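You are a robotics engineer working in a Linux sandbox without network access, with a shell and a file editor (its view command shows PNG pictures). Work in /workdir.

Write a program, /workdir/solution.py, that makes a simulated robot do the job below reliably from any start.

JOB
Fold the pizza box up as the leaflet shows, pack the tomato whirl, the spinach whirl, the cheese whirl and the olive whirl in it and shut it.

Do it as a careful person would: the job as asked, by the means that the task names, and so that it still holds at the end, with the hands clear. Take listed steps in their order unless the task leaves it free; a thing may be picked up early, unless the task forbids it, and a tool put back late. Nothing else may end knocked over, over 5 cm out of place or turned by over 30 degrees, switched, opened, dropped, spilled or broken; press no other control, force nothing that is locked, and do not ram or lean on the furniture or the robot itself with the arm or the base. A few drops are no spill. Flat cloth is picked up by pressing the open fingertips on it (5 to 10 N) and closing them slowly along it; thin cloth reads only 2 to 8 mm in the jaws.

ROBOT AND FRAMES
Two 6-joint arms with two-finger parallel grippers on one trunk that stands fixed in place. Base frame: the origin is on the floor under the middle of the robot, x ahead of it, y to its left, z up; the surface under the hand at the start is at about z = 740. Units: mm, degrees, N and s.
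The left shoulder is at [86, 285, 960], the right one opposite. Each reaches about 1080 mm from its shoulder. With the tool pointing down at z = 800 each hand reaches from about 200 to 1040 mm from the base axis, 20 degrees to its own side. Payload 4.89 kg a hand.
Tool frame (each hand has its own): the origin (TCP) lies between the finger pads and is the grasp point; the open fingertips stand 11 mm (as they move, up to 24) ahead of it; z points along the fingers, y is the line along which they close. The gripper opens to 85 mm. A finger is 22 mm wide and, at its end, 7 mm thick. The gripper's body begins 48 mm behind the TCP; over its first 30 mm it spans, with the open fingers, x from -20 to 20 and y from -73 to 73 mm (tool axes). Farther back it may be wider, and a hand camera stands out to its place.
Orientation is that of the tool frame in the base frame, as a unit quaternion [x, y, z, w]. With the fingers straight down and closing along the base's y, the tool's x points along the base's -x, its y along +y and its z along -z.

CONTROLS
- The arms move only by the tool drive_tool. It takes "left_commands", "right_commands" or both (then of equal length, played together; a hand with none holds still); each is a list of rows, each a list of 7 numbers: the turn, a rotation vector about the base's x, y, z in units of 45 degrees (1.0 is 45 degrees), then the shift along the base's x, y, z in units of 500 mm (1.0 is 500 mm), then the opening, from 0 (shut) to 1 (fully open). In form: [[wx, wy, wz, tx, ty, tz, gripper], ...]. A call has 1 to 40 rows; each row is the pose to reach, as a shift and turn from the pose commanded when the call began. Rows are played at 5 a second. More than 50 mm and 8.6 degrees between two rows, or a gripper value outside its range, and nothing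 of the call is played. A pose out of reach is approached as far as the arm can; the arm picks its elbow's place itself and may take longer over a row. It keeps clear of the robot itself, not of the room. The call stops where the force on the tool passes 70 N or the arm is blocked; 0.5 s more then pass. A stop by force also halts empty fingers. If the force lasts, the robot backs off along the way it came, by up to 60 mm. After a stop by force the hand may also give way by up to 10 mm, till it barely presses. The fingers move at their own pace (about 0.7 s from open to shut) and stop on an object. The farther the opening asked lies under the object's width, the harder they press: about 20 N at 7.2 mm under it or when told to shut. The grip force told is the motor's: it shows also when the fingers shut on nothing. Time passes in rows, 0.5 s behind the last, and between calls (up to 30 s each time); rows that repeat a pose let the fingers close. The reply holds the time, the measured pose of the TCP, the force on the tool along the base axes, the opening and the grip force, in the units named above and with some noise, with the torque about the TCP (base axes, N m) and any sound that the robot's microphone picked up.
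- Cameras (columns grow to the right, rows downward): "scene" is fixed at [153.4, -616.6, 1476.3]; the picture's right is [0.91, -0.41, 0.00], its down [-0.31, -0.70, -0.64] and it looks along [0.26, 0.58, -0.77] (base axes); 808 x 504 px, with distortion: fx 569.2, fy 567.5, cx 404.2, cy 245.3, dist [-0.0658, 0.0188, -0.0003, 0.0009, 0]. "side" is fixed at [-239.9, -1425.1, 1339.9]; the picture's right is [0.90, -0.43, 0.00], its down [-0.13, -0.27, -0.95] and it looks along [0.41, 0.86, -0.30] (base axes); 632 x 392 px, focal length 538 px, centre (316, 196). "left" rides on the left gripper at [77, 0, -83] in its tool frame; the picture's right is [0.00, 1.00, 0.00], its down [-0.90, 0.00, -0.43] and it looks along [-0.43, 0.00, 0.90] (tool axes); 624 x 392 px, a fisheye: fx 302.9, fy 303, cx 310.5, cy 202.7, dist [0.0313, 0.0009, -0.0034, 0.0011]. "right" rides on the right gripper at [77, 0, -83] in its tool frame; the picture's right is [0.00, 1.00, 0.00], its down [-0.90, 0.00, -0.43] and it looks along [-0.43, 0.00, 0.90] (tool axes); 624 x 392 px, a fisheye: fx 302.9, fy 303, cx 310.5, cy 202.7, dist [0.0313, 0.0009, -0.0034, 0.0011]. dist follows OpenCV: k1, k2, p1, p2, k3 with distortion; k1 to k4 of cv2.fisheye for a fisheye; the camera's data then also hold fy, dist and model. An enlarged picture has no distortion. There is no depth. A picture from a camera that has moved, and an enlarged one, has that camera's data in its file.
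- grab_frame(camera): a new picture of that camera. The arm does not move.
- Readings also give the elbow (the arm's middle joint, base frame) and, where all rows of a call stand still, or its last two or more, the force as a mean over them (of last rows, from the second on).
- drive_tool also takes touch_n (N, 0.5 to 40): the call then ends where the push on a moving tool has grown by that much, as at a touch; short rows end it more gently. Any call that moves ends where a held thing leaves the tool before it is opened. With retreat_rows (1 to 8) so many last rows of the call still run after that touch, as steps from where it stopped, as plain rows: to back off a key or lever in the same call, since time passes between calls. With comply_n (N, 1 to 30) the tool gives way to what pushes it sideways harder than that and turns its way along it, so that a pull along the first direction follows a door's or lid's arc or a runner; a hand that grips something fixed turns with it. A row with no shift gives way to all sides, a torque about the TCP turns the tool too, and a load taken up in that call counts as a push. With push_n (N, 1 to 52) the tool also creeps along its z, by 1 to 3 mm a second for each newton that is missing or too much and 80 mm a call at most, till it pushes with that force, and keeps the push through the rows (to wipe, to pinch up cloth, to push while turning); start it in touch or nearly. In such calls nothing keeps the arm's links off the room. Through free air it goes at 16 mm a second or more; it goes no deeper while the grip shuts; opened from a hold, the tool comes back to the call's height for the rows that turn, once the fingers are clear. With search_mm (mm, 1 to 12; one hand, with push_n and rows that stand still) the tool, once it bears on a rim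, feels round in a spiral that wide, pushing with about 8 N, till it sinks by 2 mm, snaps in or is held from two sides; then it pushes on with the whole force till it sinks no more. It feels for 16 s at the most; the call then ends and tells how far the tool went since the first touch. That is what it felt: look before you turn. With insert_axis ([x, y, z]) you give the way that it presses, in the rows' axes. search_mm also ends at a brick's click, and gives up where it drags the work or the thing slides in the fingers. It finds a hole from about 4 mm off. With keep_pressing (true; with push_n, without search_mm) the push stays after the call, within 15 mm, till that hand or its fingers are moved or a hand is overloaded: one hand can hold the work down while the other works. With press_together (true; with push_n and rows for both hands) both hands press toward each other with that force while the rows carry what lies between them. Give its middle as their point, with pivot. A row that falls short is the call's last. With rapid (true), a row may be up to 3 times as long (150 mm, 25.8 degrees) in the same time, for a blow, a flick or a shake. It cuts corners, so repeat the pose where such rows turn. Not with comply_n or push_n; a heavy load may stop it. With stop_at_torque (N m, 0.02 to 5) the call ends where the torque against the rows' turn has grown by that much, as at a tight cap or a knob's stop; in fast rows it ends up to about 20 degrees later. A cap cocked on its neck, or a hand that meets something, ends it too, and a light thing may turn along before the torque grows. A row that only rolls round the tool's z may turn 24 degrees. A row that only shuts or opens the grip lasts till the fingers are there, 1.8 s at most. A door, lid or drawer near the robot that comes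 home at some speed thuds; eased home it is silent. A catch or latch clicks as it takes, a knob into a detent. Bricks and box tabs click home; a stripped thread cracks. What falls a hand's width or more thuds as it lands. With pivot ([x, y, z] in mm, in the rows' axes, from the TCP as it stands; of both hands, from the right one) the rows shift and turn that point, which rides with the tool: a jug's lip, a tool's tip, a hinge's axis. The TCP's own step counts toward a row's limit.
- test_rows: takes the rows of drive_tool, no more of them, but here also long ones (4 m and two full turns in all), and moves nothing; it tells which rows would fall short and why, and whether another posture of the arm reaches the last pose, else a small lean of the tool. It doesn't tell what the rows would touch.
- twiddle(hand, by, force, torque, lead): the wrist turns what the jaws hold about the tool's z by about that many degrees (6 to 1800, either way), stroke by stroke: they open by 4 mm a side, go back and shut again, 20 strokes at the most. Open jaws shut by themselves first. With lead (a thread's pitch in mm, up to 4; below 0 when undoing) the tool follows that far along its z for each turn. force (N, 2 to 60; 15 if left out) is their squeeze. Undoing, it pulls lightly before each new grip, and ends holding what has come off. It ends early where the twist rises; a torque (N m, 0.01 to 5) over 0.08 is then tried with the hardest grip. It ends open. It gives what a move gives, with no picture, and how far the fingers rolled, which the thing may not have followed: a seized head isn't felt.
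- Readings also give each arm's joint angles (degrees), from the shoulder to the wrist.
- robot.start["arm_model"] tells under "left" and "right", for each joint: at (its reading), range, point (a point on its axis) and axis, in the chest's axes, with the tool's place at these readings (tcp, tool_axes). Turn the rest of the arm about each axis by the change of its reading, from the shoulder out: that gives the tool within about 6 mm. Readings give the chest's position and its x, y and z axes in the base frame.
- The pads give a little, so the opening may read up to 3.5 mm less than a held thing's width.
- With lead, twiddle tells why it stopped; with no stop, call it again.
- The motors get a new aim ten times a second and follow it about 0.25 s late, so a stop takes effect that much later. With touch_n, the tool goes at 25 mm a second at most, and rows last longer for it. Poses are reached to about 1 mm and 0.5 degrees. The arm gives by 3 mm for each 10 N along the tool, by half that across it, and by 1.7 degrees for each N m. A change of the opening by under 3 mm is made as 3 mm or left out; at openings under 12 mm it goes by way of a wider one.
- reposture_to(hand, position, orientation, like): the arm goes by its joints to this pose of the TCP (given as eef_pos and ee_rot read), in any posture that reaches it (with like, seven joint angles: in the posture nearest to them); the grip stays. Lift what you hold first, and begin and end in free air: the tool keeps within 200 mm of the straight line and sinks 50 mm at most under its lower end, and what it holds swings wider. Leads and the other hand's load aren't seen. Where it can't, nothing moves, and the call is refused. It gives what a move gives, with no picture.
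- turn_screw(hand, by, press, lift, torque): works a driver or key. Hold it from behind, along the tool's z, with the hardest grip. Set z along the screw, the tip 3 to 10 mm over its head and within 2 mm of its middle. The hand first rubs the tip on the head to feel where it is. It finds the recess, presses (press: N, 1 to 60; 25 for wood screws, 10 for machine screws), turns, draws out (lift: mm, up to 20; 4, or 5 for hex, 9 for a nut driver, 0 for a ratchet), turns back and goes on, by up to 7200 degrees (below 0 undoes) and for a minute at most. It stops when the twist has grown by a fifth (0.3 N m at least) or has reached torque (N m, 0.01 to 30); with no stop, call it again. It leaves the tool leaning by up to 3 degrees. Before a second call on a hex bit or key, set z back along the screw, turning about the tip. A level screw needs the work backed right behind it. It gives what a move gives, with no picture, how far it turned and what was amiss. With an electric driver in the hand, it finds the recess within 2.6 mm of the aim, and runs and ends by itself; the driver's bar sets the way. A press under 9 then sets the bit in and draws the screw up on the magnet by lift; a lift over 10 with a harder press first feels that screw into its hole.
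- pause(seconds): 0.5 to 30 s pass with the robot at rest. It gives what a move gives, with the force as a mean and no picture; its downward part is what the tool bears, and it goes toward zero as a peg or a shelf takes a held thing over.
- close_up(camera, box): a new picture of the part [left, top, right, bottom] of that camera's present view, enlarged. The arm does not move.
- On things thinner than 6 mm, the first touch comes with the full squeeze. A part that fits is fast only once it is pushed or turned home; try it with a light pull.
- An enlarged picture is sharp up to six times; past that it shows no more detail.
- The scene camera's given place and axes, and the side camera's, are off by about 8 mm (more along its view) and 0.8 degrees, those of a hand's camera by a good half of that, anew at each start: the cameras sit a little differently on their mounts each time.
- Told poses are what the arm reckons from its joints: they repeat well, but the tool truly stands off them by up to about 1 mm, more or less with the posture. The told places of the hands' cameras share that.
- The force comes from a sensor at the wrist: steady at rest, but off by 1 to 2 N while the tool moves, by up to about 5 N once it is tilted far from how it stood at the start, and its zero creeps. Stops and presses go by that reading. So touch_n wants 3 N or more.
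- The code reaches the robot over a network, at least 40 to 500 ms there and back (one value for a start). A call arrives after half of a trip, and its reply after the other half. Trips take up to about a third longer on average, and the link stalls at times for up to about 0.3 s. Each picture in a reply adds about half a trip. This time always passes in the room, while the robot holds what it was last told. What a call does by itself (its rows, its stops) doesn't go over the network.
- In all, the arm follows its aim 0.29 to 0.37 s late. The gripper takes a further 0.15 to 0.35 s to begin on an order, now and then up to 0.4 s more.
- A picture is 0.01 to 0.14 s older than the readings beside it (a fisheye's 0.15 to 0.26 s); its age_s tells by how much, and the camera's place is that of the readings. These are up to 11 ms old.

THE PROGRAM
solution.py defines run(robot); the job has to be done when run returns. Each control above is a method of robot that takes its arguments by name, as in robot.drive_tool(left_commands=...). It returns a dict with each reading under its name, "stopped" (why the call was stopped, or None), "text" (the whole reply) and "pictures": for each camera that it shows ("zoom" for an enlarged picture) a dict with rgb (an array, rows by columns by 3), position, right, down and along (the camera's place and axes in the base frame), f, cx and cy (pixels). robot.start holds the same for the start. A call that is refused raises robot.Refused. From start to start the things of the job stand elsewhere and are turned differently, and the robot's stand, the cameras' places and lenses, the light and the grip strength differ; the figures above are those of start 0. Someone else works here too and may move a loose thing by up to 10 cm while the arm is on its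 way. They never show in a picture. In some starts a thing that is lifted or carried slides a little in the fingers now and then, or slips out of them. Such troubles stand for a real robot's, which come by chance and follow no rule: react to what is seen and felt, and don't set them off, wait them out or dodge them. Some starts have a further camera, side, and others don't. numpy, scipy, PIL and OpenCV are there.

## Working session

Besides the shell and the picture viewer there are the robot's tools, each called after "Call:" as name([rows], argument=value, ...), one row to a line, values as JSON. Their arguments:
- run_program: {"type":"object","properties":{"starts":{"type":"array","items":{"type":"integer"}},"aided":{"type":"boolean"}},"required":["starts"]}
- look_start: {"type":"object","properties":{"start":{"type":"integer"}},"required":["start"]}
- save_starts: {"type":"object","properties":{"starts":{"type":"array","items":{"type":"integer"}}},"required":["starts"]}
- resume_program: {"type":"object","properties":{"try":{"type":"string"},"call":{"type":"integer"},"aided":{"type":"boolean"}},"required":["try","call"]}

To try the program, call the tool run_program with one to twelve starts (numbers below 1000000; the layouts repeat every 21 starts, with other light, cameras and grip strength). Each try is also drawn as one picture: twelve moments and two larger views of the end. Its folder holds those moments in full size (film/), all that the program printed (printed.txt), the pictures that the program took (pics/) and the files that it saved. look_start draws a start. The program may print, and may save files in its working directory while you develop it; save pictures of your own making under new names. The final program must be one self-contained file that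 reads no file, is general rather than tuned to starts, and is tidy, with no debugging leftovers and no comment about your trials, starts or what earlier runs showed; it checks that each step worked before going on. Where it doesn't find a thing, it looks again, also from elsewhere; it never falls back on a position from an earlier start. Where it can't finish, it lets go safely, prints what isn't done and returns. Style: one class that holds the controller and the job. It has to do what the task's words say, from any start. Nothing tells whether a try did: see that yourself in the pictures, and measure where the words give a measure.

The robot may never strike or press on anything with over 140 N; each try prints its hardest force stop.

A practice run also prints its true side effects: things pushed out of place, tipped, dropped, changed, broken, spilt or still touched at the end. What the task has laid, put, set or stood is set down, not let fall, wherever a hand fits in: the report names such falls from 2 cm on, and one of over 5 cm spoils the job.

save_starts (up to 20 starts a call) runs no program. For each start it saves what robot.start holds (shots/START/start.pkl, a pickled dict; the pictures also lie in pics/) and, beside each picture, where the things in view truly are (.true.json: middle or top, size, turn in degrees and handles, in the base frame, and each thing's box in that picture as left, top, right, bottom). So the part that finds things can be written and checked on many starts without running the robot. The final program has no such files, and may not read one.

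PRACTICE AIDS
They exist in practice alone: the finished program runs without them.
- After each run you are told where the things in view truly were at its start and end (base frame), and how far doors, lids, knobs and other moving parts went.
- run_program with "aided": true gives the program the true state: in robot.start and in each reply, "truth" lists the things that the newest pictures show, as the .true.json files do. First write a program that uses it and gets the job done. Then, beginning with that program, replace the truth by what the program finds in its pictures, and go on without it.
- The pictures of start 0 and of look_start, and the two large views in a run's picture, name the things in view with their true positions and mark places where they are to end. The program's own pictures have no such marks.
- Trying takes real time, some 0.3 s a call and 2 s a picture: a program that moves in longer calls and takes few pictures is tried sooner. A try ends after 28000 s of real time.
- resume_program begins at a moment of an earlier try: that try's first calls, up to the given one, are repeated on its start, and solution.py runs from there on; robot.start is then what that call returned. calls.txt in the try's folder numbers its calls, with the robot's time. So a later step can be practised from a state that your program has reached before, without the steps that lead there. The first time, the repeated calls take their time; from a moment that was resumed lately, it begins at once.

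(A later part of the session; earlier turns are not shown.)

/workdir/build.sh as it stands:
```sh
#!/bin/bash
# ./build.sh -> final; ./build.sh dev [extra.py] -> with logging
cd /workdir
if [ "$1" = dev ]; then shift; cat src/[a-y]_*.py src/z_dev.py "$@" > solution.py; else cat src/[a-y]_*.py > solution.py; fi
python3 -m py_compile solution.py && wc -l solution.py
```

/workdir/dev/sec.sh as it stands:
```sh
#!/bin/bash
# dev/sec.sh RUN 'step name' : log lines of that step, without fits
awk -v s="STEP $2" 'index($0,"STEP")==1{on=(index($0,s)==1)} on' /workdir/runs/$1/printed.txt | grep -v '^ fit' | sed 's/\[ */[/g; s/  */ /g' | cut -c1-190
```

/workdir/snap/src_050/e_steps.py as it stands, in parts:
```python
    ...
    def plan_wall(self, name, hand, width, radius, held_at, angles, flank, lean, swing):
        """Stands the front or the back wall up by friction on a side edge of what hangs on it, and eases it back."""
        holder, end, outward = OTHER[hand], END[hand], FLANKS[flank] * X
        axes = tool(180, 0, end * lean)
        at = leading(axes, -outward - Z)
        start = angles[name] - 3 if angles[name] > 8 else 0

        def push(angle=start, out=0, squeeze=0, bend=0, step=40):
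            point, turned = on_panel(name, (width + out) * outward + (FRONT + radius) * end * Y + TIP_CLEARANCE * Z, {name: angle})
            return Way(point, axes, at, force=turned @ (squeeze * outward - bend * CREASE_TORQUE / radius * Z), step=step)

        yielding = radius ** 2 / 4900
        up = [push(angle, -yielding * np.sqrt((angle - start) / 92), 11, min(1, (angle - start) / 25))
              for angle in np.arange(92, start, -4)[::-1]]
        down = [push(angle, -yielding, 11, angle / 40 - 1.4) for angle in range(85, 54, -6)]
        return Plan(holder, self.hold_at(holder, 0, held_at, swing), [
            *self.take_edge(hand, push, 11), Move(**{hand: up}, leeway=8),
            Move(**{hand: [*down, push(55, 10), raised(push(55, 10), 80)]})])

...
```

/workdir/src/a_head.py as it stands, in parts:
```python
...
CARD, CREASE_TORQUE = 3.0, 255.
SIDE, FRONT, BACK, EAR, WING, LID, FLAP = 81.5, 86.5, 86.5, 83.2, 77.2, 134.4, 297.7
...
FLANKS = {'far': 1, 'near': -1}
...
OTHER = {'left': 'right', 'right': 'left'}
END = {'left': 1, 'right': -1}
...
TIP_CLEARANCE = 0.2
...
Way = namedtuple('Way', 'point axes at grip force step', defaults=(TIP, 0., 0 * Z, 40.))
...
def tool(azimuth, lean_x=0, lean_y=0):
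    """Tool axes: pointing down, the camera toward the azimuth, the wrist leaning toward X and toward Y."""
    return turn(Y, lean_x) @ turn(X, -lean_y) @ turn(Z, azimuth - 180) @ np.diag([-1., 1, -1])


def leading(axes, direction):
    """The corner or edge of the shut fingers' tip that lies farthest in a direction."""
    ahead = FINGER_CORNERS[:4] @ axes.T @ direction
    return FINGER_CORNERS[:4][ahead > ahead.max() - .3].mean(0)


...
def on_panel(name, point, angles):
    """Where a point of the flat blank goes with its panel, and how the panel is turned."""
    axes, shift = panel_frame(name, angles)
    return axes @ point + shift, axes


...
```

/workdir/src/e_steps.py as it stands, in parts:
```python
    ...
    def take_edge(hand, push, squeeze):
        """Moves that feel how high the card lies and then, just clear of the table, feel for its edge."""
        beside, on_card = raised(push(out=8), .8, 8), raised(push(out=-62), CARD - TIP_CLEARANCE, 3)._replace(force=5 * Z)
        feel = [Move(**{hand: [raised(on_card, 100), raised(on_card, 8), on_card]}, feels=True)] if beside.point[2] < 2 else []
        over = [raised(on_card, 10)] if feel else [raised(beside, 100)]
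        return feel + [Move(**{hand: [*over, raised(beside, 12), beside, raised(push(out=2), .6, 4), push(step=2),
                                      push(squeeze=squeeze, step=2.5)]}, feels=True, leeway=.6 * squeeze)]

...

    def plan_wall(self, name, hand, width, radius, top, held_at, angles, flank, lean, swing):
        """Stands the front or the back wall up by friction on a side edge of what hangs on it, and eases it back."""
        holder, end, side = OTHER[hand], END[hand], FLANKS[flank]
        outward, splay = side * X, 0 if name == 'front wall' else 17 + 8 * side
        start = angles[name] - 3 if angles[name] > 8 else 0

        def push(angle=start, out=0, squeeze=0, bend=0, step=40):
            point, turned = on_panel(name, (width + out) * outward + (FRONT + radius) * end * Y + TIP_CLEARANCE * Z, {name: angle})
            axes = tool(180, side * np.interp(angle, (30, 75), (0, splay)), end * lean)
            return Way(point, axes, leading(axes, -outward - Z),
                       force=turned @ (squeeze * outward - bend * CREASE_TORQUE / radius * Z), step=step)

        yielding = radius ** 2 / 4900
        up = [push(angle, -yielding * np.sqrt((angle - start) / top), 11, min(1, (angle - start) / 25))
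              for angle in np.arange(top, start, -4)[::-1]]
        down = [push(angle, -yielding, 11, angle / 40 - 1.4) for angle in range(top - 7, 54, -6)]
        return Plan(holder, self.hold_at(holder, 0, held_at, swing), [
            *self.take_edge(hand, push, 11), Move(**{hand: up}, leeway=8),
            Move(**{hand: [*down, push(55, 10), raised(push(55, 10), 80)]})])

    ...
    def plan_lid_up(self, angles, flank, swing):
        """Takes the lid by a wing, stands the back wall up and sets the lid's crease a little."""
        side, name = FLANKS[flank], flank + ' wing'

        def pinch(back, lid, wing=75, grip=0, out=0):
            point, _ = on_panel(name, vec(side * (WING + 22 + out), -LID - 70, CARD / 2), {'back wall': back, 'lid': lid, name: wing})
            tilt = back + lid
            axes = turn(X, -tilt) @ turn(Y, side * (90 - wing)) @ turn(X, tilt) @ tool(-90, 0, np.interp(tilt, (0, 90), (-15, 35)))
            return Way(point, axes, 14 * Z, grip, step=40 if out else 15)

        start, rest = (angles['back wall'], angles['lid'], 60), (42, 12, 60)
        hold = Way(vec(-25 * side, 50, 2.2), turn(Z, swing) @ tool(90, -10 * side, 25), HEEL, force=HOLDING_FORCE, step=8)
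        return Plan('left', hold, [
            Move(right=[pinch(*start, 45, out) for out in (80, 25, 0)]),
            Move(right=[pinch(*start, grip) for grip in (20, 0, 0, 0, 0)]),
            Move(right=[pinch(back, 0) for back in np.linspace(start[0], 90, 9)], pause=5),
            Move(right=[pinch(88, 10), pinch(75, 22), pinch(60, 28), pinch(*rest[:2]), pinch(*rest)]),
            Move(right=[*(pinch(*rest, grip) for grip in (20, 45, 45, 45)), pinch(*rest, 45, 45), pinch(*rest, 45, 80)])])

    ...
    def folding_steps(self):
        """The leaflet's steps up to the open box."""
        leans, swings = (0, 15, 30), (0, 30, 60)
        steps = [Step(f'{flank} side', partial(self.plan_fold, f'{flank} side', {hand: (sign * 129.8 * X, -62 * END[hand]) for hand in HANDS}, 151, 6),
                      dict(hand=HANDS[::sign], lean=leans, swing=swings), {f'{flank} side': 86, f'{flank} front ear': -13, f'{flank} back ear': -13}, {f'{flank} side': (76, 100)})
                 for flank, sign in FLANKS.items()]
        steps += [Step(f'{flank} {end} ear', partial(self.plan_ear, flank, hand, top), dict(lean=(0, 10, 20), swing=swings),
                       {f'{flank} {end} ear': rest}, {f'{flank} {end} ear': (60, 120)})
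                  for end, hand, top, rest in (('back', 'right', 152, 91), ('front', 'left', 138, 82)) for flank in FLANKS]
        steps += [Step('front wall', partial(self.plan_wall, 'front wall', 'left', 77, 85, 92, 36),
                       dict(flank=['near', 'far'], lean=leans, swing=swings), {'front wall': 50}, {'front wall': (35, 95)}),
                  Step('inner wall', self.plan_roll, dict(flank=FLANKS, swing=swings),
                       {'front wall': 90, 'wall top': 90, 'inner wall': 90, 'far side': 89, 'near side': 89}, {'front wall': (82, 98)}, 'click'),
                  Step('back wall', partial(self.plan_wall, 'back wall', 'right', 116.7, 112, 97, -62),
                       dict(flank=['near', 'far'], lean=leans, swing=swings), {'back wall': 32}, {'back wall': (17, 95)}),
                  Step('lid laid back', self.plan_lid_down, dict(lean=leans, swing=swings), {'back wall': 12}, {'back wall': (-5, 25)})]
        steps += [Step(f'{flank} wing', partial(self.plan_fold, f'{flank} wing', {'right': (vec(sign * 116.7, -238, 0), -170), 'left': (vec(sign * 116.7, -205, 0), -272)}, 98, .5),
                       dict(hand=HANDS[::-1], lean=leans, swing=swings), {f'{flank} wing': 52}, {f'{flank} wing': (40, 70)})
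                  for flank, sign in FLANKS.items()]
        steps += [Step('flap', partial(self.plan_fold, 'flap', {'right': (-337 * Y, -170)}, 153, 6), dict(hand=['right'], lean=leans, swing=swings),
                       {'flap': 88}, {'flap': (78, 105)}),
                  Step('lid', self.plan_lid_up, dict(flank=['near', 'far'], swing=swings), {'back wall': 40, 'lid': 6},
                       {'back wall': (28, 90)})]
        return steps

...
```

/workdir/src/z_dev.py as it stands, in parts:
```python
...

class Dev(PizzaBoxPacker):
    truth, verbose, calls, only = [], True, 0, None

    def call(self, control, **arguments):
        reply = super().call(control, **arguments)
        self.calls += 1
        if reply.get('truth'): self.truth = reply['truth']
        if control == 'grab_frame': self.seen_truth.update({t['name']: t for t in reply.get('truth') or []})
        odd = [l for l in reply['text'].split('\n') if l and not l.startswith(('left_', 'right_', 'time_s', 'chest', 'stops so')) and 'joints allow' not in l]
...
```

```bash
cd /workdir; for r in 052_start18 053_start0; do echo "== $r"; for s in 'inner wall' 'back wall' 'lid laid' 'far wing' 'near wing'; do dev/sec.sh $r "$s" | grep -v '^ #[0-9]* [rl] \[[^]]*\] \[[^]]*\] \[[^]]*\]$' | sed 's/\[[^]]*\]$//'; done; done
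```

```text
== 052_start18
STEP inner wall #122 flank=far swing=0 t0
 #132 l [0.1 -0.1 -0.9] [1.1 -0.2 3.2] fw=80 wt=82 iw=15 fs=87 ffe=90 ns=87 nfe=89 
 #133 r [-0.2 -0.1 -2.3] [-0.7 -1. -1.3] wt=88 iw=11 
 #135 l [1. -0.9 -0.1] [0.8 2.7 14.8] r [-0.6 1.3 -0.4] [1.1 -3.5 3.5] fw=89 wt=96 iw=43 
 #136 l [1. 0.2 0. ] [1.6 22.6 26.5] r [-0.4 2.7 6.7] [-1. -20.2 -4. ] wt=70 iw=110 
 >> heard: click, click
 #137 l [1.1 -0.3 -0.4] [1.8 21.4 36.9] r [-0.1 2.9 7.1] [-0.4 -19.3 6.4] wt=83 iw=98 
 #138 l [1.1 0.9 -0.5] [0.1 1.6 35. ] r [0.6 0.3 0. ] [0.2 0.4 -1.8] iw=95 
 #139 l [1.1 -0.2 -0.8] [1. 0.6 37.6] wt=90 iw=89 
 #140 l [0.6 -0.1 0.3] [0.3 0.2 -0.8] r [0.5 0.4 0. ] [0.2 -0.3 -2. ] 
STEP back wall #143 flank=near lean=0 swing=0 t328
 #147 l [-0.1 0.1 -0. ] [-0.1 -0.4 1.7] ffe=90 
 #148 l [0.2 -0.1 0.2] [-0.3 -0.4 1. ] nfe=90 
 #154 r [0.5 -0.1 -0.5] [-10.9 1.2 0. ] fw=89 
 #155 r [4.9 0.1 1.1] [-0.6 0.1 -0.4] bw=12 lid=-3 nfe=90 
back wall: the right hand does not feel what it should
STEP back wall #159 flank=near lean=0 swing=0 t357
 #162 r [2.9 -1.1 -1.8] [-6.5 -2.8 -4.7] bw=88 lid=3 nw=32 
 #163 r [0.2 0.1 -0.8] [-0.5 0.5 -1. ] fw=89 bw=27 lid=-1 nw=12 
STEP lid laid back #166 lean=0 swing=0 t373
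 #169 r [0. 0.3 -0.6] [-2.7 1. 20.5] bw=0 nw=12 
 #170 r [0.3 -0.5 0. ] [-0.3 0.6 -1.2] fw=89 wt=90 bw=6 nfe=90 
STEP far wing #173 hand=right lean=0 swing=0 t393
 #178 l [0.2 -0.1 0.1] [-0.1 -0.6 1.8] iw=89 
 #186 r [1.3 -0.7 5.8] [3.2 -2. 10.7] fw=92 
 #187 r [0. -0.5 -0.4] [-0.4 0.1 -1. ] fw=37 
STEP far wing #190 hand=right lean=0 swing=0 t425
 #192 r [-2. -0.3 -0.6] [11.5 -0.6 9.8] fw=40 
 #194 r [0.6 -0.8 2. ] [2.9 0. 3.3] fw=100 
 #195 r [0.1 -0.7 -0.3] [-0.3 -0.3 -0.8] fw=43 
STEP near wing #198 hand=right lean=0 swing=0 t442
near wing: the right hand does not feel what it should
STEP near wing #205 hand=right lean=0 swing=0 t457
 #209 r [1.6 0.1 1. ] [-4. 0.8 1.3] nw=102 
 #210 r [0.7 -0.1 -0.6] [-0.4 0.2 -0.8] nw=47 
== 053_start0
STEP inner wall #120 flank=far swing=0 t0
 #130 l [-0.4 0.5 -1.2] [1.4 -0.6 3.2] fw=80 wt=84 iw=14 fs=87 ffe=89 
 #131 r [-0.1 -0.3 -1.5] [0.6 -2.4 -0.1] wt=87 iw=11 
 #133 l [0.5 -0.3 -0.4] [-0.2 5.8 11.8] r [-0.6 0.9 -0.2] [-0.1 -4.2 6.6] fw=89 wt=96 iw=43 
 #134 l [0.2 0.1 -0.4] [-0.3 23.6 23.7] r [-0.4 1.5 4.7] [-2.9 -23.1 0.9] wt=68 iw=110 
 >> heard: click, click
 #135 l [0.3 -0.4 0. ] [-1.2 24.3 40.4] r [-0.7 2.2 4.6] [-2.1 -23.3 9.2] wt=87 iw=94 
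 #136 l [0.2 0.4 0.1] [-1.5 2. 36.1] r [-0.2 -0.6 0.3] [0.3 -1.5 -0.3] iw=91 
 #138 l [0.6 -0.3 0.4] [-0. 0.2 -0.4] r [-0.7 0.3 -0.1] [-0.2 -1.2 -0.2] 
STEP back wall #141 flank=far lean=0 swing=0 t306
 #145 l [0.6 0.3 0.6] [-0.4 0.4 0.9] ffe=90 
 #146 l [0.6 0.1 0.5] [-0.7 0.7 0.8] nfe=90 
 #152 r [0.6 -0.3 0.7] [12.7 -1. 0.9] fw=89 
 #153 r [-4.6 0.5 -1. ] [-0.5 -0. 0.5] bw=6 nfe=90 
back wall: the right hand does not feel what it should
STEP back wall #157 flank=far lean=0 swing=0 t334
 #159 r [0.3 -0.2 -0.4] [0.1 -1.6 5.2] bw=0 
 #160 r [0.7 -0.8 0.3] [11.6 -2.2 0.7] fw=89 bw=5 
 #161 r [-4.7 -1.4 -1. ] [-0.6 -6.3 1. ] bw=89 lid=4 fw=27 
back wall: the right hand does not feel what it should
STEP lid laid back #165 lean=0 swing=0 t352
 #168 r [-1. -0.4 -0.7] [-2.4 -0.9 20.9] bw=0 fw=9 
 #169 r [0.6 -0.7 -0.1] [-0.1 -0.8 -0.2] fw=89 wt=90 bw=6 nfe=90 
STEP far wing #172 hand=right lean=0 swing=0 t372
 #177 l [-0.1 0.3 1. ] [0.1 0.6 0.8] iw=89 
 #183 r [4.2 -0.6 3.4] [28.3 0.3 5.7] fw=14 
far wing: the right hand does not feel what it should
STEP far wing #187 hand=right lean=0 swing=0 t395
 #191 r [-0. -0.2 0.6] [3.2 -0.5 3.3] fw=100 
 #192 r [0.6 -0.8 -0. ] [0.8 -0.4 -0.8] fw=43 
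STEP near wing #195 hand=left lean=0 swing=0 t414
 #199 r [-0.3 -0.3 -0. ] [-0.2 -1.9 0.3] bw=6 
 #205 l [-0. 0.7 0.9] [-0.2 1.1 7.3] nfe=90 
 #208 l [1.3 0. 1.3] [-2.8 0.7 2.1] nw=101 
 #209 l [0.3 0.4 0.3] [0.4 0.1 0.2] nw=44 
```

```bash
cd /workdir && python3 - <<'E'
p='/workdir/src/e_steps.py'; s=open(p).read()
old=s[s.index("        holder, end, side = OTHER[hand], END[hand], FLANKS[flank]"):s.index("        yielding = radius")]
new='''        holder, end, outward = OTHER[hand], END[hand], FLANKS[flank] * X
        axes = tool(180, 0, end * lean)
        at = leading(axes, -outward - Z)
        start = angles[name] - 3 if angles[name] > 8 else 0

        def push(angle=start, out=0, squeeze=0, bend=0, step=40):
            point, turned = on_panel(name, (width + out) * outward + (FRONT + radius) * end * Y + TIP_CLEARANCE * Z, {name: angle})
            return Way(point, axes, at, force=turned @ (squeeze * outward - bend * CREASE_TORQUE / radius * Z), step=step)

'''
s=s.replace(old,new)
s=s.replace("def plan_wall(self, name, hand, width, radius, top, held_at,","def plan_wall(self, name, hand, width, radius, top, squeeze, held_at,")
s=s.replace("np.sqrt((angle - start) / top), 11,","np.sqrt((angle - start) / top), squeeze,").replace("push(angle, -yielding, 11,","push(angle, -yielding, squeeze,").replace("self.take_edge(hand, push, 11)","self.take_edge(hand, push, squeeze)")
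s=s.replace("'left', 77, 85, 92, 36)","'left', 77, 85, 92, 11, 36)").replace("'right', 116.7, 112, 97, -62)","'right', 116.7, 175, 102, 9, -62)")
s=s.replace("{'back wall': 12}, {'back wall': (-5, 25)})]","{'back wall': 6, 'far wing': 0, 'near wing': 0}, {'back wall': (-5, 18)})]")
s=s.replace("{f'{flank} wing': 52}, {f'{flank} wing': (40, 70)})","{f'{flank} wing': 46}, {f'{flank} wing': (32, 70)})").replace("-272)}, 98, .5)","-272)}, 100, 1)")
s=s.replace("start, rest = (angles['back wall'], angles['lid'], 60), (42, 12, 60)","start, rest = (angles['back wall'], angles['lid'], angles[name] + 10), (42, 12, 60)")
s=s.replace("{'back wall': 40, 'lid': 6}","{'back wall': 40, 'lid': 10}")
open(p,'w').write(s)
p='/workdir/src/z_dev.py'; s=open(p).read()
s=s.replace('''class Dev(PizzaBoxPacker):''','''import builtins


def print(*parts):
    line = ' '.join(map(str, parts))
    with open('log.txt', 'a') as f: f.write(line + '\\n')
    if not line.startswith((' ', 'STEP', 'edge')): builtins.print(line[:110])


class Dev(PizzaBoxPacker):''')
open(p,'w').write(s)
E
sed -i 's#printed.txt#log.txt#' dev/sec.sh; ./build.sh dev && cp -r src snap/src_054
```

```text
1285 solution.py
```

Call:
run_program(starts=[1,3,7,15,19,8], aided=true)

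```text
start 1: the program ran to its end; ended at 800 s after 353 calls; force stops 0; side effects: none; picture: runs/054_start1/film.png
truly, at the start (base frame, mm): pizza box middle [536.0, -57.0, 741.0], turned -174.0 degrees; tomato whirl middle [639.0, 231.0, 761.0], turned -93.0 degrees; pizza box inside top [536.0, -59.0, 743.0], turned -174.0 degrees; spinach whirl middle [643.0, 317.0, 761.0], turned -23.0 degrees; cheese whirl middle [549.0, 236.0, 761.0], turned 47.0 degrees; olive whirl middle [553.0, 322.0, 761.0], turned 117.0 degrees; pizza box back wall middle [548.0, -167.0, 741.0], turned to -0.0 degrees (shut 90.0, open 0.0); pizza box left side middle [641.0, -46.0, 741.0], turned to 0.0 degrees (shut 90.0, open 0.0); pizza box left back ear middle [653.0, -155.0, 741.0], turned to 0.0 degrees (shut 90.0, open 0.0); pizza box right side middle [431.0, -69.0, 741.0], turned to 0.0 degrees (shut 90.0, open 0.0); pizza box front wall middle [524.0, 53.0, 741.0], turned to -0.0 degrees (shut 90.0, open 0.0); pizza box right back ear middle [444.0, -178.0, 741.0], turned to 0.0 degrees (shut 90.0, open 0.0); pizza box wall top middle [521.0, 80.0, 741.0], turned to -0.0 degrees (shut 90.0, open 0.0); pizza box left front ear middle [629.0, 66.0, 741.0], turned to -0.0 degrees (shut 90.0, open 0.0); box leaflet middle [815.0, -86.0, 873.0], turned -79.0 degrees; pizza box right front ear middle [419.0, 43.0, 741.0], turned to -0.0 degrees (shut 90.0, open 0.0)
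truly, at the end (base frame, mm): pizza box middle [410.0, -55.0, 741.0], turned 177.0 degrees; tomato whirl middle [441.0, -91.0, 754.0], turned -154.0 degrees; pizza box inside top [410.0, -56.0, 743.0], turned 177.0 degrees; spinach whirl middle [376.0, -87.0, 754.0], turned -64.0 degrees; cheese whirl middle [446.0, -24.0, 754.0], turned -55.0 degrees; olive whirl middle [380.0, -20.0, 754.0], turned 75.0 degrees; pizza box back wall middle [405.0, -141.0, 766.0], turned to 90.5 degrees (shut 90.0, open 0.0); pizza box left back ear middle [460.0, -138.0, 766.0], turned to 95.5 degrees (shut 90.0, open 0.0); pizza box right back ear middle [350.0, -133.0, 766.0], turned to 93.2 degrees (shut 90.0, open 0.0); cooling board middle [596.0, 277.0, 745.0], turned -93.0 degrees; pizza box lid middle [410.0, -59.0, 786.0], turned to 91.8 degrees (shut 90.0, open 0.0); pizza box left lid wing middle [487.0, -61.0, 767.0], turned to 87.8 degrees (shut 90.0, open 0.0); pizza box left side middle [491.0, -59.0, 766.0], turned to 89.7 degrees (shut 90.0, open 0.0); pizza box wall top middle [415.0, 29.0, 790.0], turned to 89.0 degrees (shut 90.0, open 0.0); pizza box right lid wing middle [332.0, -52.0, 767.0], turned to 87.8 degrees (shut 90.0, open 0.0); pizza box right side middle [328.0, -50.0, 766.0], turned to 89.6 degrees (shut 90.0, open 0.0)
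truly, parts that move: pizza box back wall turns from 90 (shut) to 0 (open) degrees: -0 at the start, -0.2 to 90.6 on the way, 90.5 at the end; pizza box left side turns from 90 (shut) to 0 (open) degrees: 0 at the start, 0 to 146.5 on the way, 89.7 at the end; pizza box left back ear turns from 90 (shut) to 0 (open) degrees: 0 at the start, -27.9 to 163.9 on the way, 95.5 at the end; pizza box right side turns from 90 (shut) to 0 (open) degrees: 0 at the start, 0 to 148.8 on the way, 89.6 at the end; pizza box front wall turns from 90 (shut) to 0 (open) degrees: -0 at the start, -0.1 to 90.6 on the way, 89.4 at the end; pizza box right back ear turns from 90 (shut) to 0 (open) degrees: 0 at the start, -36.6 to 159.4 on the way, 93.2 at the end; pizza box wall top turns from 90 (shut) to 0 (open) degrees: -0 at the start, -0 to 96.5 on the way, 89 at the end; pizza box left front ear turns from 90 (shut) to 0 (open) degrees: -0 at the start, -27.9 to 145.9 on the way, 89.6 at the end
far side: the left hand does not feel what it should
back wall: the right hand does not feel what it should
near wing: the left hand does not feel what it should
The box is folded, packed and shut.

start 3: the program ran to its end; ended at 776 s after 327 calls; force stops 0; side effects: none; picture: runs/054_start3/film.png
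truly, at the start (base frame, mm): pizza box middle [777.0, -61.0, 741.0], turned 178.0 degrees; tomato whirl middle [718.0, 378.0, 761.0], turned 106.0 degrees; pizza box inside top [777.0, -63.0, 743.0], turned 178.0 degrees; spinach whirl middle [742.0, 295.0, 761.0], turned 176.0 degrees; cheese whirl middle [805.0, 403.0, 761.0], turned -114.0 degrees; olive whirl middle [829.0, 321.0, 761.0], turned -44.0 degrees; pizza box right back ear middle [669.0, -168.0, 741.0], turned to 0.0 degrees (shut 90.0, open 0.0); pizza box right side middle [672.0, -58.0, 741.0], turned to 0.0 degrees (shut 90.0, open 0.0); pizza box right lid wing middle [676.0, -278.0, 741.0], turned to 0.0 degrees (shut 90.0, open 0.0); pizza box back wall middle [774.0, -172.0, 741.0], turned to -0.0 degrees (shut 90.0, open 0.0); pizza box lid middle [771.0, -277.0, 741.0], turned to 0.0 degrees (shut 90.0, open 0.0); pizza box right front ear middle [675.0, 54.0, 741.0], turned to -0.0 degrees (shut 90.0, open 0.0); cooling board middle [773.0, 349.0, 745.0], turned 106.0 degrees; pizza box front wall middle [781.0, 50.0, 741.0], turned to -0.0 degrees (shut 90.0, open 0.0); pizza box lid flap middle [769.0, -378.0, 741.0], turned to 0.0 degrees (shut 90.0, open 0.0); pizza box left back ear middle [880.0, -174.0, 741.0], turned to 0.0 degrees (shut 90.0, open 0.0)
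truly, at the end (base frame, mm): pizza box middle [648.0, -53.0, 741.0], turned -177.0 degrees; tomato whirl middle [682.0, -84.0, 754.0], turned 87.0 degrees; pizza box inside top [649.0, -54.0, 743.0], turned -177.0 degrees; spinach whirl middle [617.0, -88.0, 754.0], turned 128.0 degrees; cheese whirl middle [680.0, -19.0, 754.0], turned 161.0 degrees; olive whirl middle [614.0, -23.0, 754.0], turned -87.0 degrees; pizza box right back ear middle [598.0, -135.0, 766.0], turned to 98.0 degrees (shut 90.0, open 0.0); pizza box back wall middle [653.0, -139.0, 766.0], turned to 90.6 degrees (shut 90.0, open 0.0); pizza box right lid wing middle [571.0, -59.0, 767.0], turned to 87.8 degrees (shut 90.0, open 0.0); pizza box right side middle [567.0, -57.0, 766.0], turned to 89.8 degrees (shut 90.0, open 0.0); pizza box lid middle [649.0, -57.0, 786.0], turned to 91.7 degrees (shut 90.0, open 0.0); pizza box right front ear middle [592.0, 28.0, 766.0], turned to 89.6 degrees (shut 90.0, open 0.0); pizza box left back ear middle [707.0, -131.0, 766.0], turned to 94.4 degrees (shut 90.0, open 0.0); pizza box wall top middle [644.0, 31.0, 789.0], turned to 90.7 degrees (shut 90.0, open 0.0)
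truly, parts that move: pizza box right back ear turns from 90 (shut) to 0 (open) degrees: 0 at the start, -35.2 to 166.9 on the way, 98 at the end; pizza box right side turns from 90 (shut) to 0 (open) degrees: 0 at the start, 0 to 148.4 on the way, 89.8 at the end; pizza box right lid wing turns from 90 (shut) to 0 (open) degrees: 0 at the start, 0 to 104.4 on the way, 87.8 at the end; pizza box back wall turns from 90 (shut) to 0 (open) degrees: -0 at the start, -0.9 to 90.7 on the way, 90.6 at the end; pizza box lid turns from 90 (shut) to 0 (open) degrees: 0 at the start, -4.5 to 91.7 on the way, 91.7 at the end; pizza box right front ear turns from 90 (shut) to 0 (open) degrees: -0 at the start, -35.2 to 150.5 on the way, 89.6 at the end; pizza box front wall turns from 90 (shut) to 0 (open) degrees: -0 at the start, -0 to 90.6 on the way, 89.4 at the end; pizza box lid flap turns from 90 (shut) to 0 (open) degrees: 0 at the start, 0 to 154.5 on the way, 91 at the end
far side: the left hand does not feel what it should
tomato whirl: stopped in row 6 (left hand): the held thing left the tool; the commanded pose is now the measur
cheese whirl: stopped in row 2 (left hand): the held thing left the tool; the commanded pose is now the measur
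The box is folded, packed and shut.

start 7: the program ran to its end; ended at 817 s after 336 calls; force stops 0; side effects: none; picture: runs/054_start7/film.png
truly, at the start (base frame, mm): pizza box middle [703.0, -394.0, 741.0], turned 155.0 degrees; tomato whirl middle [935.0, -159.0, 761.0], turned -77.0 degrees; pizza box inside top [702.0, -396.0, 743.0], turned 155.0 degrees; spinach whirl middle [915.0, -75.0, 761.0], turned -7.0 degrees; cheese whirl middle [847.0, -180.0, 761.0], turned 63.0 degrees; olive whirl middle [827.0, -96.0, 761.0], turned 133.0 degrees; pizza box right back ear middle [560.0, -449.0, 741.0], turned to 0.0 degrees (shut 90.0, open 0.0); pizza box right side middle [607.0, -349.0, 741.0], turned to 0.0 degrees (shut 90.0, open 0.0); pizza box right lid wing middle [522.0, -552.0, 741.0], turned to 0.0 degrees (shut 90.0, open 0.0); pizza box back wall middle [655.0, -495.0, 741.0], turned to -0.0 degrees (shut 90.0, open 0.0); pizza box lid middle [610.0, -590.0, 741.0], turned to 0.0 degrees (shut 90.0, open 0.0); pizza box right front ear middle [655.0, -248.0, 741.0], turned to -0.0 degrees (shut 90.0, open 0.0); pizza box left back ear middle [751.0, -539.0, 741.0], turned to 0.0 degrees (shut 90.0, open 0.0); pizza box lid flap middle [567.0, -681.0, 741.0], turned to 0.0 degrees (shut 90.0, open 0.0); pizza box front wall middle [750.0, -294.0, 741.0], turned to -0.0 degrees (shut 90.0, open 0.0); pizza box left lid wing middle [695.0, -634.0, 741.0], turned to 0.0 degrees (shut 90.0, open 0.0)
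truly, at the end (base frame, mm): pizza box middle [582.0, -294.0, 741.0], turned 143.0 degrees; tomato whirl middle [587.0, -342.0, 754.0], turned -30.0 degrees; pizza box inside top [581.0, -296.0, 743.0], turned 143.0 degrees; spinach whirl middle [536.0, -302.0, 754.0], turned 23.0 degrees; cheese whirl middle [628.0, -288.0, 754.0], turned 113.0 degrees; olive whirl middle [576.0, -249.0, 754.0], turned -179.0 degrees; pizza box right back ear middle [490.0, -327.0, 766.0], turned to 94.5 degrees (shut 90.0, open 0.0); pizza box back wall middle [531.0, -363.0, 766.0], turned to 90.6 degrees (shut 90.0, open 0.0); pizza box right lid wing middle [519.0, -249.0, 767.0], turned to 87.8 degrees (shut 90.0, open 0.0); pizza box lid middle [580.0, -298.0, 786.0], turned to 91.7 degrees (shut 90.0, open 0.0); pizza box right side middle [517.0, -245.0, 766.0], turned to 89.6 degrees (shut 90.0, open 0.0); pizza box left back ear middle [578.0, -392.0, 766.0], turned to 93.9 degrees (shut 90.0, open 0.0); pizza box wall top middle [632.0, -227.0, 790.0], turned to 89.6 degrees (shut 90.0, open 0.0); pizza box right front ear middle [590.0, -196.0, 766.0], turned to 89.6 degrees (shut 90.0, open 0.0); pizza box left lid wing middle [643.0, -342.0, 767.0], turned to 87.8 degrees (shut 90.0, open 0.0); pizza box left side middle [648.0, -343.0, 766.0], turned to 89.6 degrees (shut 90.0, open 0.0)
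truly, parts that move: pizza box right back ear turns from 90 (shut) to 0 (open) degrees: 0 at the start, -36.1 to 161.5 on the way, 94.5 at the end; pizza box right side turns from 90 (shut) to 0 (open) degrees: 0 at the start, 0 to 148.6 on the way, 89.6 at the end; pizza box right lid wing turns from 90 (shut) to 0 (open) degrees: 0 at the start, 0 to 108.4 on the way, 87.8 at the end; pizza box back wall turns from 90 (shut) to 0 (open) degrees: -0 at the start, -0.8 to 90.7 on the way, 90.6 at the end; pizza box lid turns from 90 (shut) to 0 (open) degrees: 0 at the start, -3.1 to 91.7 on the way, 91.7 at the end; pizza box right front ear turns from 90 (shut) to 0 (open) degrees: -0 at the start, -36.1 to 146.3 on the way, 89.6 at the end; pizza box left back ear turns from 90 (shut) to 0 (open) degrees: 0 at the start, -27.9 to 160.4 on the way, 93.9 at the end; pizza box lid flap turns from 90 (shut) to 0 (open) degrees: 0 at the start, 0 to 154.3 on the way, 90.9 at the end
back wall: the right hand does not feel what it should
back wall: the right hand does not feel what it should
The box is folded, packed and shut.

start 15: the program ran to its end; ended at 836 s after 312 calls; force stops 0; side effects: none; picture: runs/054_start15/film.png
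truly, at the start (base frame, mm): pizza box middle [842.0, -36.0, 741.0], turned 178.0 degrees; tomato whirl middle [840.0, 342.0, 761.0], turned 32.0 degrees; pizza box inside top [842.0, -37.0, 743.0], turned 178.0 degrees; spinach whirl middle [767.0, 296.0, 761.0], turned 102.0 degrees; cheese whirl middle [888.0, 266.0, 761.0], turned 172.0 degrees; olive whirl middle [815.0, 220.0, 761.0], turned -118.0 degrees; pizza box right back ear middle [733.0, -142.0, 741.0], turned to 0.0 degrees (shut 90.0, open 0.0); pizza box right side middle [736.0, -32.0, 741.0], turned to 0.0 degrees (shut 90.0, open 0.0); pizza box right lid wing middle [739.0, -252.0, 741.0], turned to 0.0 degrees (shut 90.0, open 0.0); cooling board middle [828.0, 281.0, 745.0], turned 32.0 degrees; pizza box right front ear middle [740.0, 80.0, 741.0], turned to -0.0 degrees (shut 90.0, open 0.0); pizza box back wall middle [838.0, -146.0, 741.0], turned to -0.0 degrees (shut 90.0, open 0.0); pizza box lid middle [834.0, -252.0, 741.0], turned to 0.0 degrees (shut 90.0, open 0.0)
truly, at the end (base frame, mm): pizza box middle [757.0, -60.0, 741.0], turned -179.0 degrees; tomato whirl middle [791.0, -90.0, 754.0], turned -9.0 degrees; pizza box inside top [757.0, -61.0, 743.0], turned -179.0 degrees; spinach whirl middle [723.0, -93.0, 754.0], turned 59.0 degrees; cheese whirl middle [790.0, -26.0, 754.0], turned 128.0 degrees; olive whirl middle [723.0, -29.0, 754.0], turned -161.0 degrees; pizza box right back ear middle [704.0, -142.0, 766.0], turned to 94.8 degrees (shut 90.0, open 0.0)
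truly, parts that move: pizza box right back ear turns from 90 (shut) to 0 (open) degrees: 0 at the start, -35.7 to 161.4 on the way, 94.8 at the end; pizza box right side turns from 90 (shut) to 0 (open) degrees: 0 at the start, 0 to 148.5 on the way, 89.6 at the end; pizza box right lid wing turns from 90 (shut) to 0 (open) degrees: 0 at the start, -0.6 to 109.6 on the way, 87.8 at the end; pizza box right front ear turns from 90 (shut) to 0 (open) degrees: -0 at the start, -35.8 to 147.3 on the way, 89.6 at the end; pizza box back wall turns from 90 (shut) to 0 (open) degrees: -0 at the start, -0.6 to 90.7 on the way, 90.6 at the end; pizza box lid turns from 90 (shut) to 0 (open) degrees: 0 at the start, -2.5 to 91.7 on the way, 91.7 at the end; pizza box front wall turns from 90 (shut) to 0 (open) degrees: -0 at the start, -0.1 to 90.6 on the way, 89.4 at the end; pizza box wall top turns from 90 (shut) to 0 (open) degrees: -0 at the start, -0 to 96.6 on the way, 90.6 at the end
back wall: the right hand does not feel what it should
back wall: the right hand does not feel what it should
tomato whirl: stopped in row 8 (left hand): the force on the tool changed by as much as was asked; the command
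The box is folded, packed and shut.

start 19: the program ran to its end; ended at 868 s after 423 calls; force stops 0; side effects: none; picture: runs/054_start19/film.png
truly, at the start (base frame, mm): pizza box middle [761.0, 21.0, 741.0], turned 161.0 degrees; tomato whirl middle [832.0, 294.0, 761.0], turned -143.0 degrees; pizza box inside top [761.0, 19.0, 743.0], turned 161.0 degrees; spinach whirl middle [901.0, 346.0, 761.0], turned -73.0 degrees; cheese whirl middle [778.0, 366.0, 761.0], turned -3.0 degrees; olive whirl middle [846.0, 418.0, 761.0], turned 67.0 degrees; pizza box right back ear middle [626.0, -49.0, 741.0], turned to 0.0 degrees (shut 90.0, open 0.0); pizza box right side middle [662.0, 56.0, 741.0], turned to 0.0 degrees (shut 90.0, open 0.0); pizza box right lid wing middle [599.0, -155.0, 741.0], turned to 0.0 degrees (shut 90.0, open 0.0); pizza box back wall middle [725.0, -84.0, 741.0], turned to -0.0 degrees (shut 90.0, open 0.0); pizza box lid middle [691.0, -183.0, 741.0], turned to 0.0 degrees (shut 90.0, open 0.0); pizza box right front ear middle [698.0, 162.0, 741.0], turned to -0.0 degrees (shut 90.0, open 0.0); pizza box lid flap middle [658.0, -279.0, 741.0], turned to 0.0 degrees (shut 90.0, open 0.0); pizza box left back ear middle [825.0, -118.0, 741.0], turned to 0.0 degrees (shut 90.0, open 0.0); pizza box front wall middle [798.0, 126.0, 741.0], turned to -0.0 degrees (shut 90.0, open 0.0); pizza box left lid wing middle [780.0, -218.0, 741.0], turned to 0.0 degrees (shut 90.0, open 0.0)
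truly, at the end (base frame, mm): pizza box middle [701.0, 9.0, 741.0], turned -173.0 degrees; tomato whirl middle [745.0, -24.0, 754.0], turned -173.0 degrees; pizza box inside top [701.0, 7.0, 743.0], turned -173.0 degrees; spinach whirl middle [676.0, -30.0, 754.0], turned -113.0 degrees; cheese whirl middle [736.0, 42.0, 754.0], turned -61.0 degrees; olive whirl middle [671.0, 34.0, 754.0], turned 7.0 degrees; pizza box right front ear middle [638.0, 85.0, 766.0], turned to 89.6 degrees (shut 90.0, open 0.0); pizza box wall top middle [690.0, 92.0, 790.0], turned to 89.4 degrees (shut 90.0, open 0.0); pizza box right back ear middle [657.0, -78.0, 766.0], turned to 95.9 degrees (shut 90.0, open 0.0); pizza box front wall middle [690.0, 95.0, 766.0], turned to 89.4 degrees (shut 90.0, open 0.0)
truly, parts that move: pizza box right back ear turns from 90 (shut) to 0 (open) degrees: 0 at the start, -29 to 164.7 on the way, 95.9 at the end; pizza box right side turns from 90 (shut) to 0 (open) degrees: 0 at the start, 0 to 147 on the way, 89.7 at the end; pizza box right lid wing turns from 90 (shut) to 0 (open) degrees: 0 at the start, -0.2 to 113.4 on the way, 87.8 at the end; pizza box back wall turns from 90 (shut) to 0 (open) degrees: -0 at the start, -0.3 to 90.6 on the way, 90.5 at the end; pizza box lid turns from 90 (shut) to 0 (open) degrees: 0 at the start, -3 to 91.8 on the way, 91.8 at the end; pizza box right front ear turns from 90 (shut) to 0 (open) degrees: -0 at the start, -29 to 149.2 on the way, 89.6 at the end; pizza box lid flap turns from 90 (shut) to 0 (open) degrees: 0 at the start, 0 to 155 on the way, 91 at the end; pizza box left back ear turns from 90 (shut) to 0 (open) degrees: 0 at the start, -27.9 to 157.2 on the way, 91.5 at the end
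back wall: the right hand does not feel what it should
back wall: the right hand does not feel what it should
tomato whirl: stopped in row 6 (left hand): the held thing left the tool; the commanded pose is now the measur
tomato whirl: stopped in row 6 (left hand): the held thing left the tool; the commanded pose is now the measur
tomato whirl: stopped in row 6 (left hand): the held thing left the tool; the commanded pose is now the measur
tomato whirl: stopped in row 6 (left hand): the held thing left the tool; the commanded pose is now the measur
cheese whirl: stopped in row 6 (left hand): the held thing left the tool; the commanded pose is now the measur
cheese whirl: stopped in row 6 (left hand): the held thing left the tool; the commanded pose is now the measur
cheese whirl: stopped in row 6 (left hand): the held thing left the tool; the commanded pose is now the measur
olive whirl: stopped in row 6 (left hand): the held thing left the tool; the commanded pose is now the measure
olive whirl: stopped in row 9 (left hand): the held thing left the tool; the commanded pose is now the measure
The box is folded, packed and shut.

start 8: the program ran to its end; ended at 506 s after 210 calls; force stops 1, the hardest at 70 N; side effects: none; picture: runs/054_start8/film.png
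truly, at the start (base frame, mm): pizza box middle [749.0, 106.0, 741.0], turned 176.0 degrees; tomato whirl middle [823.0, 564.0, 761.0], turned 10.0 degrees; pizza box inside top [748.0, 104.0, 743.0], turned 176.0 degrees; spinach whirl middle [739.0, 548.0, 761.0], turned 80.0 degrees; cheese whirl middle [839.0, 475.0, 761.0], turned 150.0 degrees; olive whirl middle [755.0, 460.0, 761.0], turned -140.0 degrees; pizza box right back ear middle [636.0, 3.0, 741.0], turned to 0.0 degrees (shut 90.0, open 0.0); pizza box right side middle [643.0, 113.0, 741.0], turned to 0.0 degrees (shut 90.0, open 0.0); pizza box right lid wing middle [638.0, -106.0, 741.0], turned to 0.0 degrees (shut 90.0, open 0.0); pizza box back wall middle [741.0, -5.0, 741.0], turned to -0.0 degrees (shut 90.0, open 0.0); pizza box right front ear middle [651.0, 225.0, 741.0], turned to -0.0 degrees (shut 90.0, open 0.0); pizza box lid middle [733.0, -110.0, 741.0], turned to 0.0 degrees (shut 90.0, open 0.0); pizza box front wall middle [756.0, 216.0, 741.0], turned to -0.0 degrees (shut 90.0, open 0.0); pizza box wall top middle [758.0, 244.0, 741.0], turned to -0.0 degrees (shut 90.0, open 0.0); pizza box left back ear middle [846.0, -11.0, 741.0], turned to 0.0 degrees (shut 90.0, open 0.0); pizza box lid flap middle [726.0, -210.0, 741.0], turned to 0.0 degrees (shut 90.0, open 0.0)
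truly, at the end (base frame, mm): pizza box middle [689.0, 94.0, 741.0], turned -178.0 degrees; tomato whirl middle [823.0, 564.0, 761.0], turned 10.0 degrees; pizza box inside top [689.0, 92.0, 743.0], turned -178.0 degrees; spinach whirl middle [739.0, 548.0, 761.0], turned 80.0 degrees; cheese whirl middle [839.0, 475.0, 761.0], turned 150.0 degrees; olive whirl middle [755.0, 460.0, 761.0], turned -140.0 degrees; pizza box right front ear middle [633.0, 175.0, 766.0], turned to 89.6 degrees (shut 90.0, open 0.0); pizza box wall top middle [685.0, 177.0, 789.0], turned to 91.6 degrees (shut 90.0, open 0.0); pizza box right lid wing middle [602.0, -130.0, 742.0], turned to 0.2 degrees (shut 90.0, open 0.0); pizza box right side middle [607.0, 90.0, 766.0], turned to 89.4 degrees (shut 90.0, open 0.0); pizza box front wall middle [685.0, 180.0, 766.0], turned to 89.4 degrees (shut 90.0, open 0.0); pizza box inner wall middle [686.0, 173.0, 766.0], turned to 87.5 degrees (shut 90.0, open 0.0); pizza box lid flap middle [702.0, -223.0, 742.0], turned to 0.2 degrees (shut 90.0, open 0.0); pizza box left front ear middle [738.0, 179.0, 766.0], turned to 89.6 degrees (shut 90.0, open 0.0)
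truly, parts that move: pizza box right back ear turns from 90 (shut) to 0 (open) degrees: 0 at the start, -30.4 to 164 on the way, 96.1 at the end; pizza box right side turns from 90 (shut) to 0 (open) degrees: 0 at the start, 0 to 147.3 on the way, 89.4 at the end; pizza box right lid wing turns from 90 (shut) to 0 (open) degrees: 0 at the start, 0 to 0.2 on the way, 0.2 at the end; pizza box back wall turns from 90 (shut) to 0 (open) degrees: -0 at the start, -0.3 to 0.4 on the way, 0.3 at the end; pizza box right front ear turns from 90 (shut) to 0 (open) degrees: -0 at the start, -30.5 to 148.7 on the way, 89.6 at the end; pizza box lid turns from 90 (shut) to 0 (open) degrees: 0 at the start, -0.4 to 0.2 on the way, -0.3 at the end; pizza box front wall turns from 90 (shut) to 0 (open) degrees: -0 at the start, -0 to 90.7 on the way, 89.4 at the end; pizza box wall top turns from 90 (shut) to 0 (open) degrees: -0 at the start, -0 to 96.5 on the way, 91.6 at the end
inner wall: stopped in row 7 (left hand): the force on the tool passed its limit at 70 N (the readings are fro
back wall: the right hand does not feel what it should
back wall: the right hand does not feel what it should
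back wall: the right hand does not feel what it should
back wall: the right hand does not feel what it should
back wall: it does not stay as it should
Not done: back wall, lid laid back, far wing, near wing, flap, lid, t
```

```bash
cd /workdir
for r in 1 3 7 15 19 8; do echo "== $r"; dev/sec.sh 054_start$r 'back wall' | grep -v '^ #[0-9]* l' | cut -c1-130; done
```

```text
== 1
STEP back wall #161 flank=far lean=0 swing=0 t373
 #171 r [-0.7 0.2 -0.1] [-0.5 -0.2 4.6] [0.1 0.4 0.2]
 #172 r [-0.4 -0.6 -0.1] [8.7 -0.3 0.6] [0.1 0.4 0.2]
 #173 r [-2.8 0.5 -0.7] [0. -0.1 -0.2] fw=89 bw=17 nfe=90 [-2.4 1.8 2.7]
back wall: the right hand does not feel what it should
STEP back wall #177 flank=far lean=0 swing=0 t406
 #179 r [-1.3 -0.7 -0.3] [4.7 -1.4 -0.2] fw=17 [-0.7 0.7 0.1]
 #180 r [-1.9 -1.7 -1. ] [3.3 -3.1 0.2] bw=85 lid=11 fw=44 [-1.7 0.7 0.8]
 #181 r [0.5 -0.6 -0.6] [0.3 0.1 -0.7] fw=89 wt=89 bw=28 lid=-1 nfe=90 [-1.8 0.7 0.9]
== 3
STEP back wall #141 flank=near lean=0 swing=0 t348
 #151 r [0.2 0.3 -0.2] [-2.9 0. 6. ] [-0.2 0.4 -0.2]
 #152 r [1.7 0. 0. ] [-8. 0.7 -0.5] [-0.2 0.4 -0.2]
 #153 r [3.6 -0.9 0.1] [-3.4 -3.7 -1.5] bw=85 lid=10 nw=42 [0.1 1.2 -2.3]
 #154 r [0.7 -0.1 -0.3] [-0.6 0.2 -0.7] fw=89 wt=91 bw=20 lid=-2 nfe=90 [0.8 1. -2.1]
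== 7
STEP back wall #146 flank=far lean=0 swing=0 t371
 #156 r [0.3 0.1 -0.4] [-1. -1.2 5. ] [-0.7 -0.3 -0.3]
 #157 r [0.7 -0.3 0.7] [9.1 -1.3 2.3] [-1.3 -0.7 0. ]
 #158 r [-3.9 1. -0.5] [-0.8 -0.5 0.3] fw=89 bw=15 lid=-3 nfe=90 [-3.8 1.4 2.3]
back wall: the right hand does not feel what it should
STEP back wall #162 flank=far lean=0 swing=0 t406
 #164 r [-0.4 -0.7 -0.1] [8.1 -2. 0.5] [-1. -0.4 0.1]
 #165 r [-3.9 0.5 -0.6] [-0.3 0.3 -0.1] fw=89 bw=18 nfe=90 [-2.6 2.9 3.5]
back wall: the right hand does not feel what it should
STEP back wall #169 flank=far lean=0 swing=0 t423
 #171 r [-1.3 -0.3 -0.4] [4.7 -0.7 0.5] fw=18 [-1.5 0.1 0.1]
 #172 r [-3.2 -0. -0.4] [2.8 -2.5 0.2] bw=83 lid=11 fw=48 [-2.8 1.1 1. ]
 #173 r [0.1 -0.4 -0. ] [0. 0.9 -1. ] fw=89 wt=90 bw=21 lid=-2 nfe=90 [-3. 1. 1.]
== 15
STEP back wall #135 flank=near lean=15 swing=0 t382
 #145 r [-0.1 -0.3 -1.3] [-1.4 -0.8 4.7] [0.3 0.5 -0.1]
 #146 r [0.4 -0.4 -0.7] [-9.8 -2.2 -0.4] [0.3 0.5 -0.1]
 #147 r [3.6 0.1 0.1] [0. 0. -0.7] fw=89 bw=17 lid=-2 nfe=90 [0.5 0.8 -2. ]
back wall: the right hand does not feel what it should
STEP back wall #151 flank=near lean=15 swing=0 t419
 #153 r [1.9 -0.6 0.3] [-6.4 -1.6 0.1] nw=15 [1. 0.6 -0.3]
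 #154 r [3.5 -0.2 -0.5] [-0.1 -0. -0.3] fw=89 bw=20 nfe=90 [2.2 0.9 -1.5]
back wall: the right hand does not feel what it should
== 19
STEP back wall #162 flank=near lean=15 swing=0 t354
 #172 r [0.4 -0.5 -1.1] [-2.1 -0.1 4.9] [-0.1 -0.1 -0. ]
 #173 r [1.2 -0.9 0.2] [-9.8 -1.8 3.7] [-0.1 -0.1 -0. ]
 #174 r [4.4 -0.4 -0.1] [-0.4 -1.1 0.2] fw=89 bw=13 lid=-3 nfe=90 [1.2 -0.1 -2.1]
back wall: the right hand does not feel what it should
STEP back wall #178 flank=near lean=15 swing=0 t384
 #180 r [2.3 -1.2 -0.4] [-8.1 -2.2 0.6] [0.4 -0.1 -0.4]
 #181 r [4.7 -0.9 -0.2] [-0.5 -0.3 -0.4] fw=89 bw=19 nfe=90 [2.6 0.9 -3.2]
back wall: the right hand does not feel what it should
STEP back wall #185 flank=near lean=0 swing=0 t400
 #187 r [3.2 -0.7 -0.2] [-5.3 -1.8 0.9] nw=20 [0.8 -0.2 -0.3]
 #188 r [3.4 -1. -0.1] [-3.4 -3.4 -0.5] bw=83 lid=11 nw=50 [1.8 -0.2 -1. ]
 #189 r [0.6 -0.1 -0.2] [-0.3 0.1 -0.5] fw=89 wt=90 bw=28 lid=-1 nfe=90 [1.8 -0.2 -1. ]
== 8
STEP back wall #173 flank=near lean=15 swing=0 t432
 #183 r [0.3 0.4 -0.5] [-1.7 1.2 10.2] [0.7 0.9 -0.1]
 #184 r [-4.1 0.5 -1.2] [-21.5 -1.2 8.3] [0.5 0.9 -0. ]
back wall: the right hand does not feel what it should
STEP back wall #188 flank=near lean=15 swing=0 t459
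 #190 r [0.9 0.4 -0.5] [0.9 0.5 10.6] [0.8 1.3 -0.2]
 #191 r [-4.2 0.3 -1.2] [-23.5 -0.6 6.4] [0.8 1.3 -0.2]
back wall: the right hand does not feel what it should
STEP back wall #195 flank=near lean=15 swing=0 t473
 #197 r [0.2 0.6 -0.4] [-1.8 0.5 11.3] [1.1 1.5 -0.2]
 #198 r [-4.9 0.1 -1.6] [-25.1 -3.5 6.3] [1.1 1.5 -0.2]
back wall: the right hand does not feel what it should
STEP back wall #202 flank=near lean=15 swing=0 t486
 #204 r [0.8 0.5 -0.4] [1. 0.7 10.1] [1.4 1.7 -0.2]
 #205 r [-4.9 0.5 -1. ] [-25.5 -3.4 7. ] [1.4 1.7 -0.2]
back wall: the right hand does not feel what it should
back wall: it does not stay as it should
Not done: back wall, lid laid back, far wing, near wing, flap, lid, tomato whirl, spinach whirl, cheese whirl, olive whirl, wings 
```

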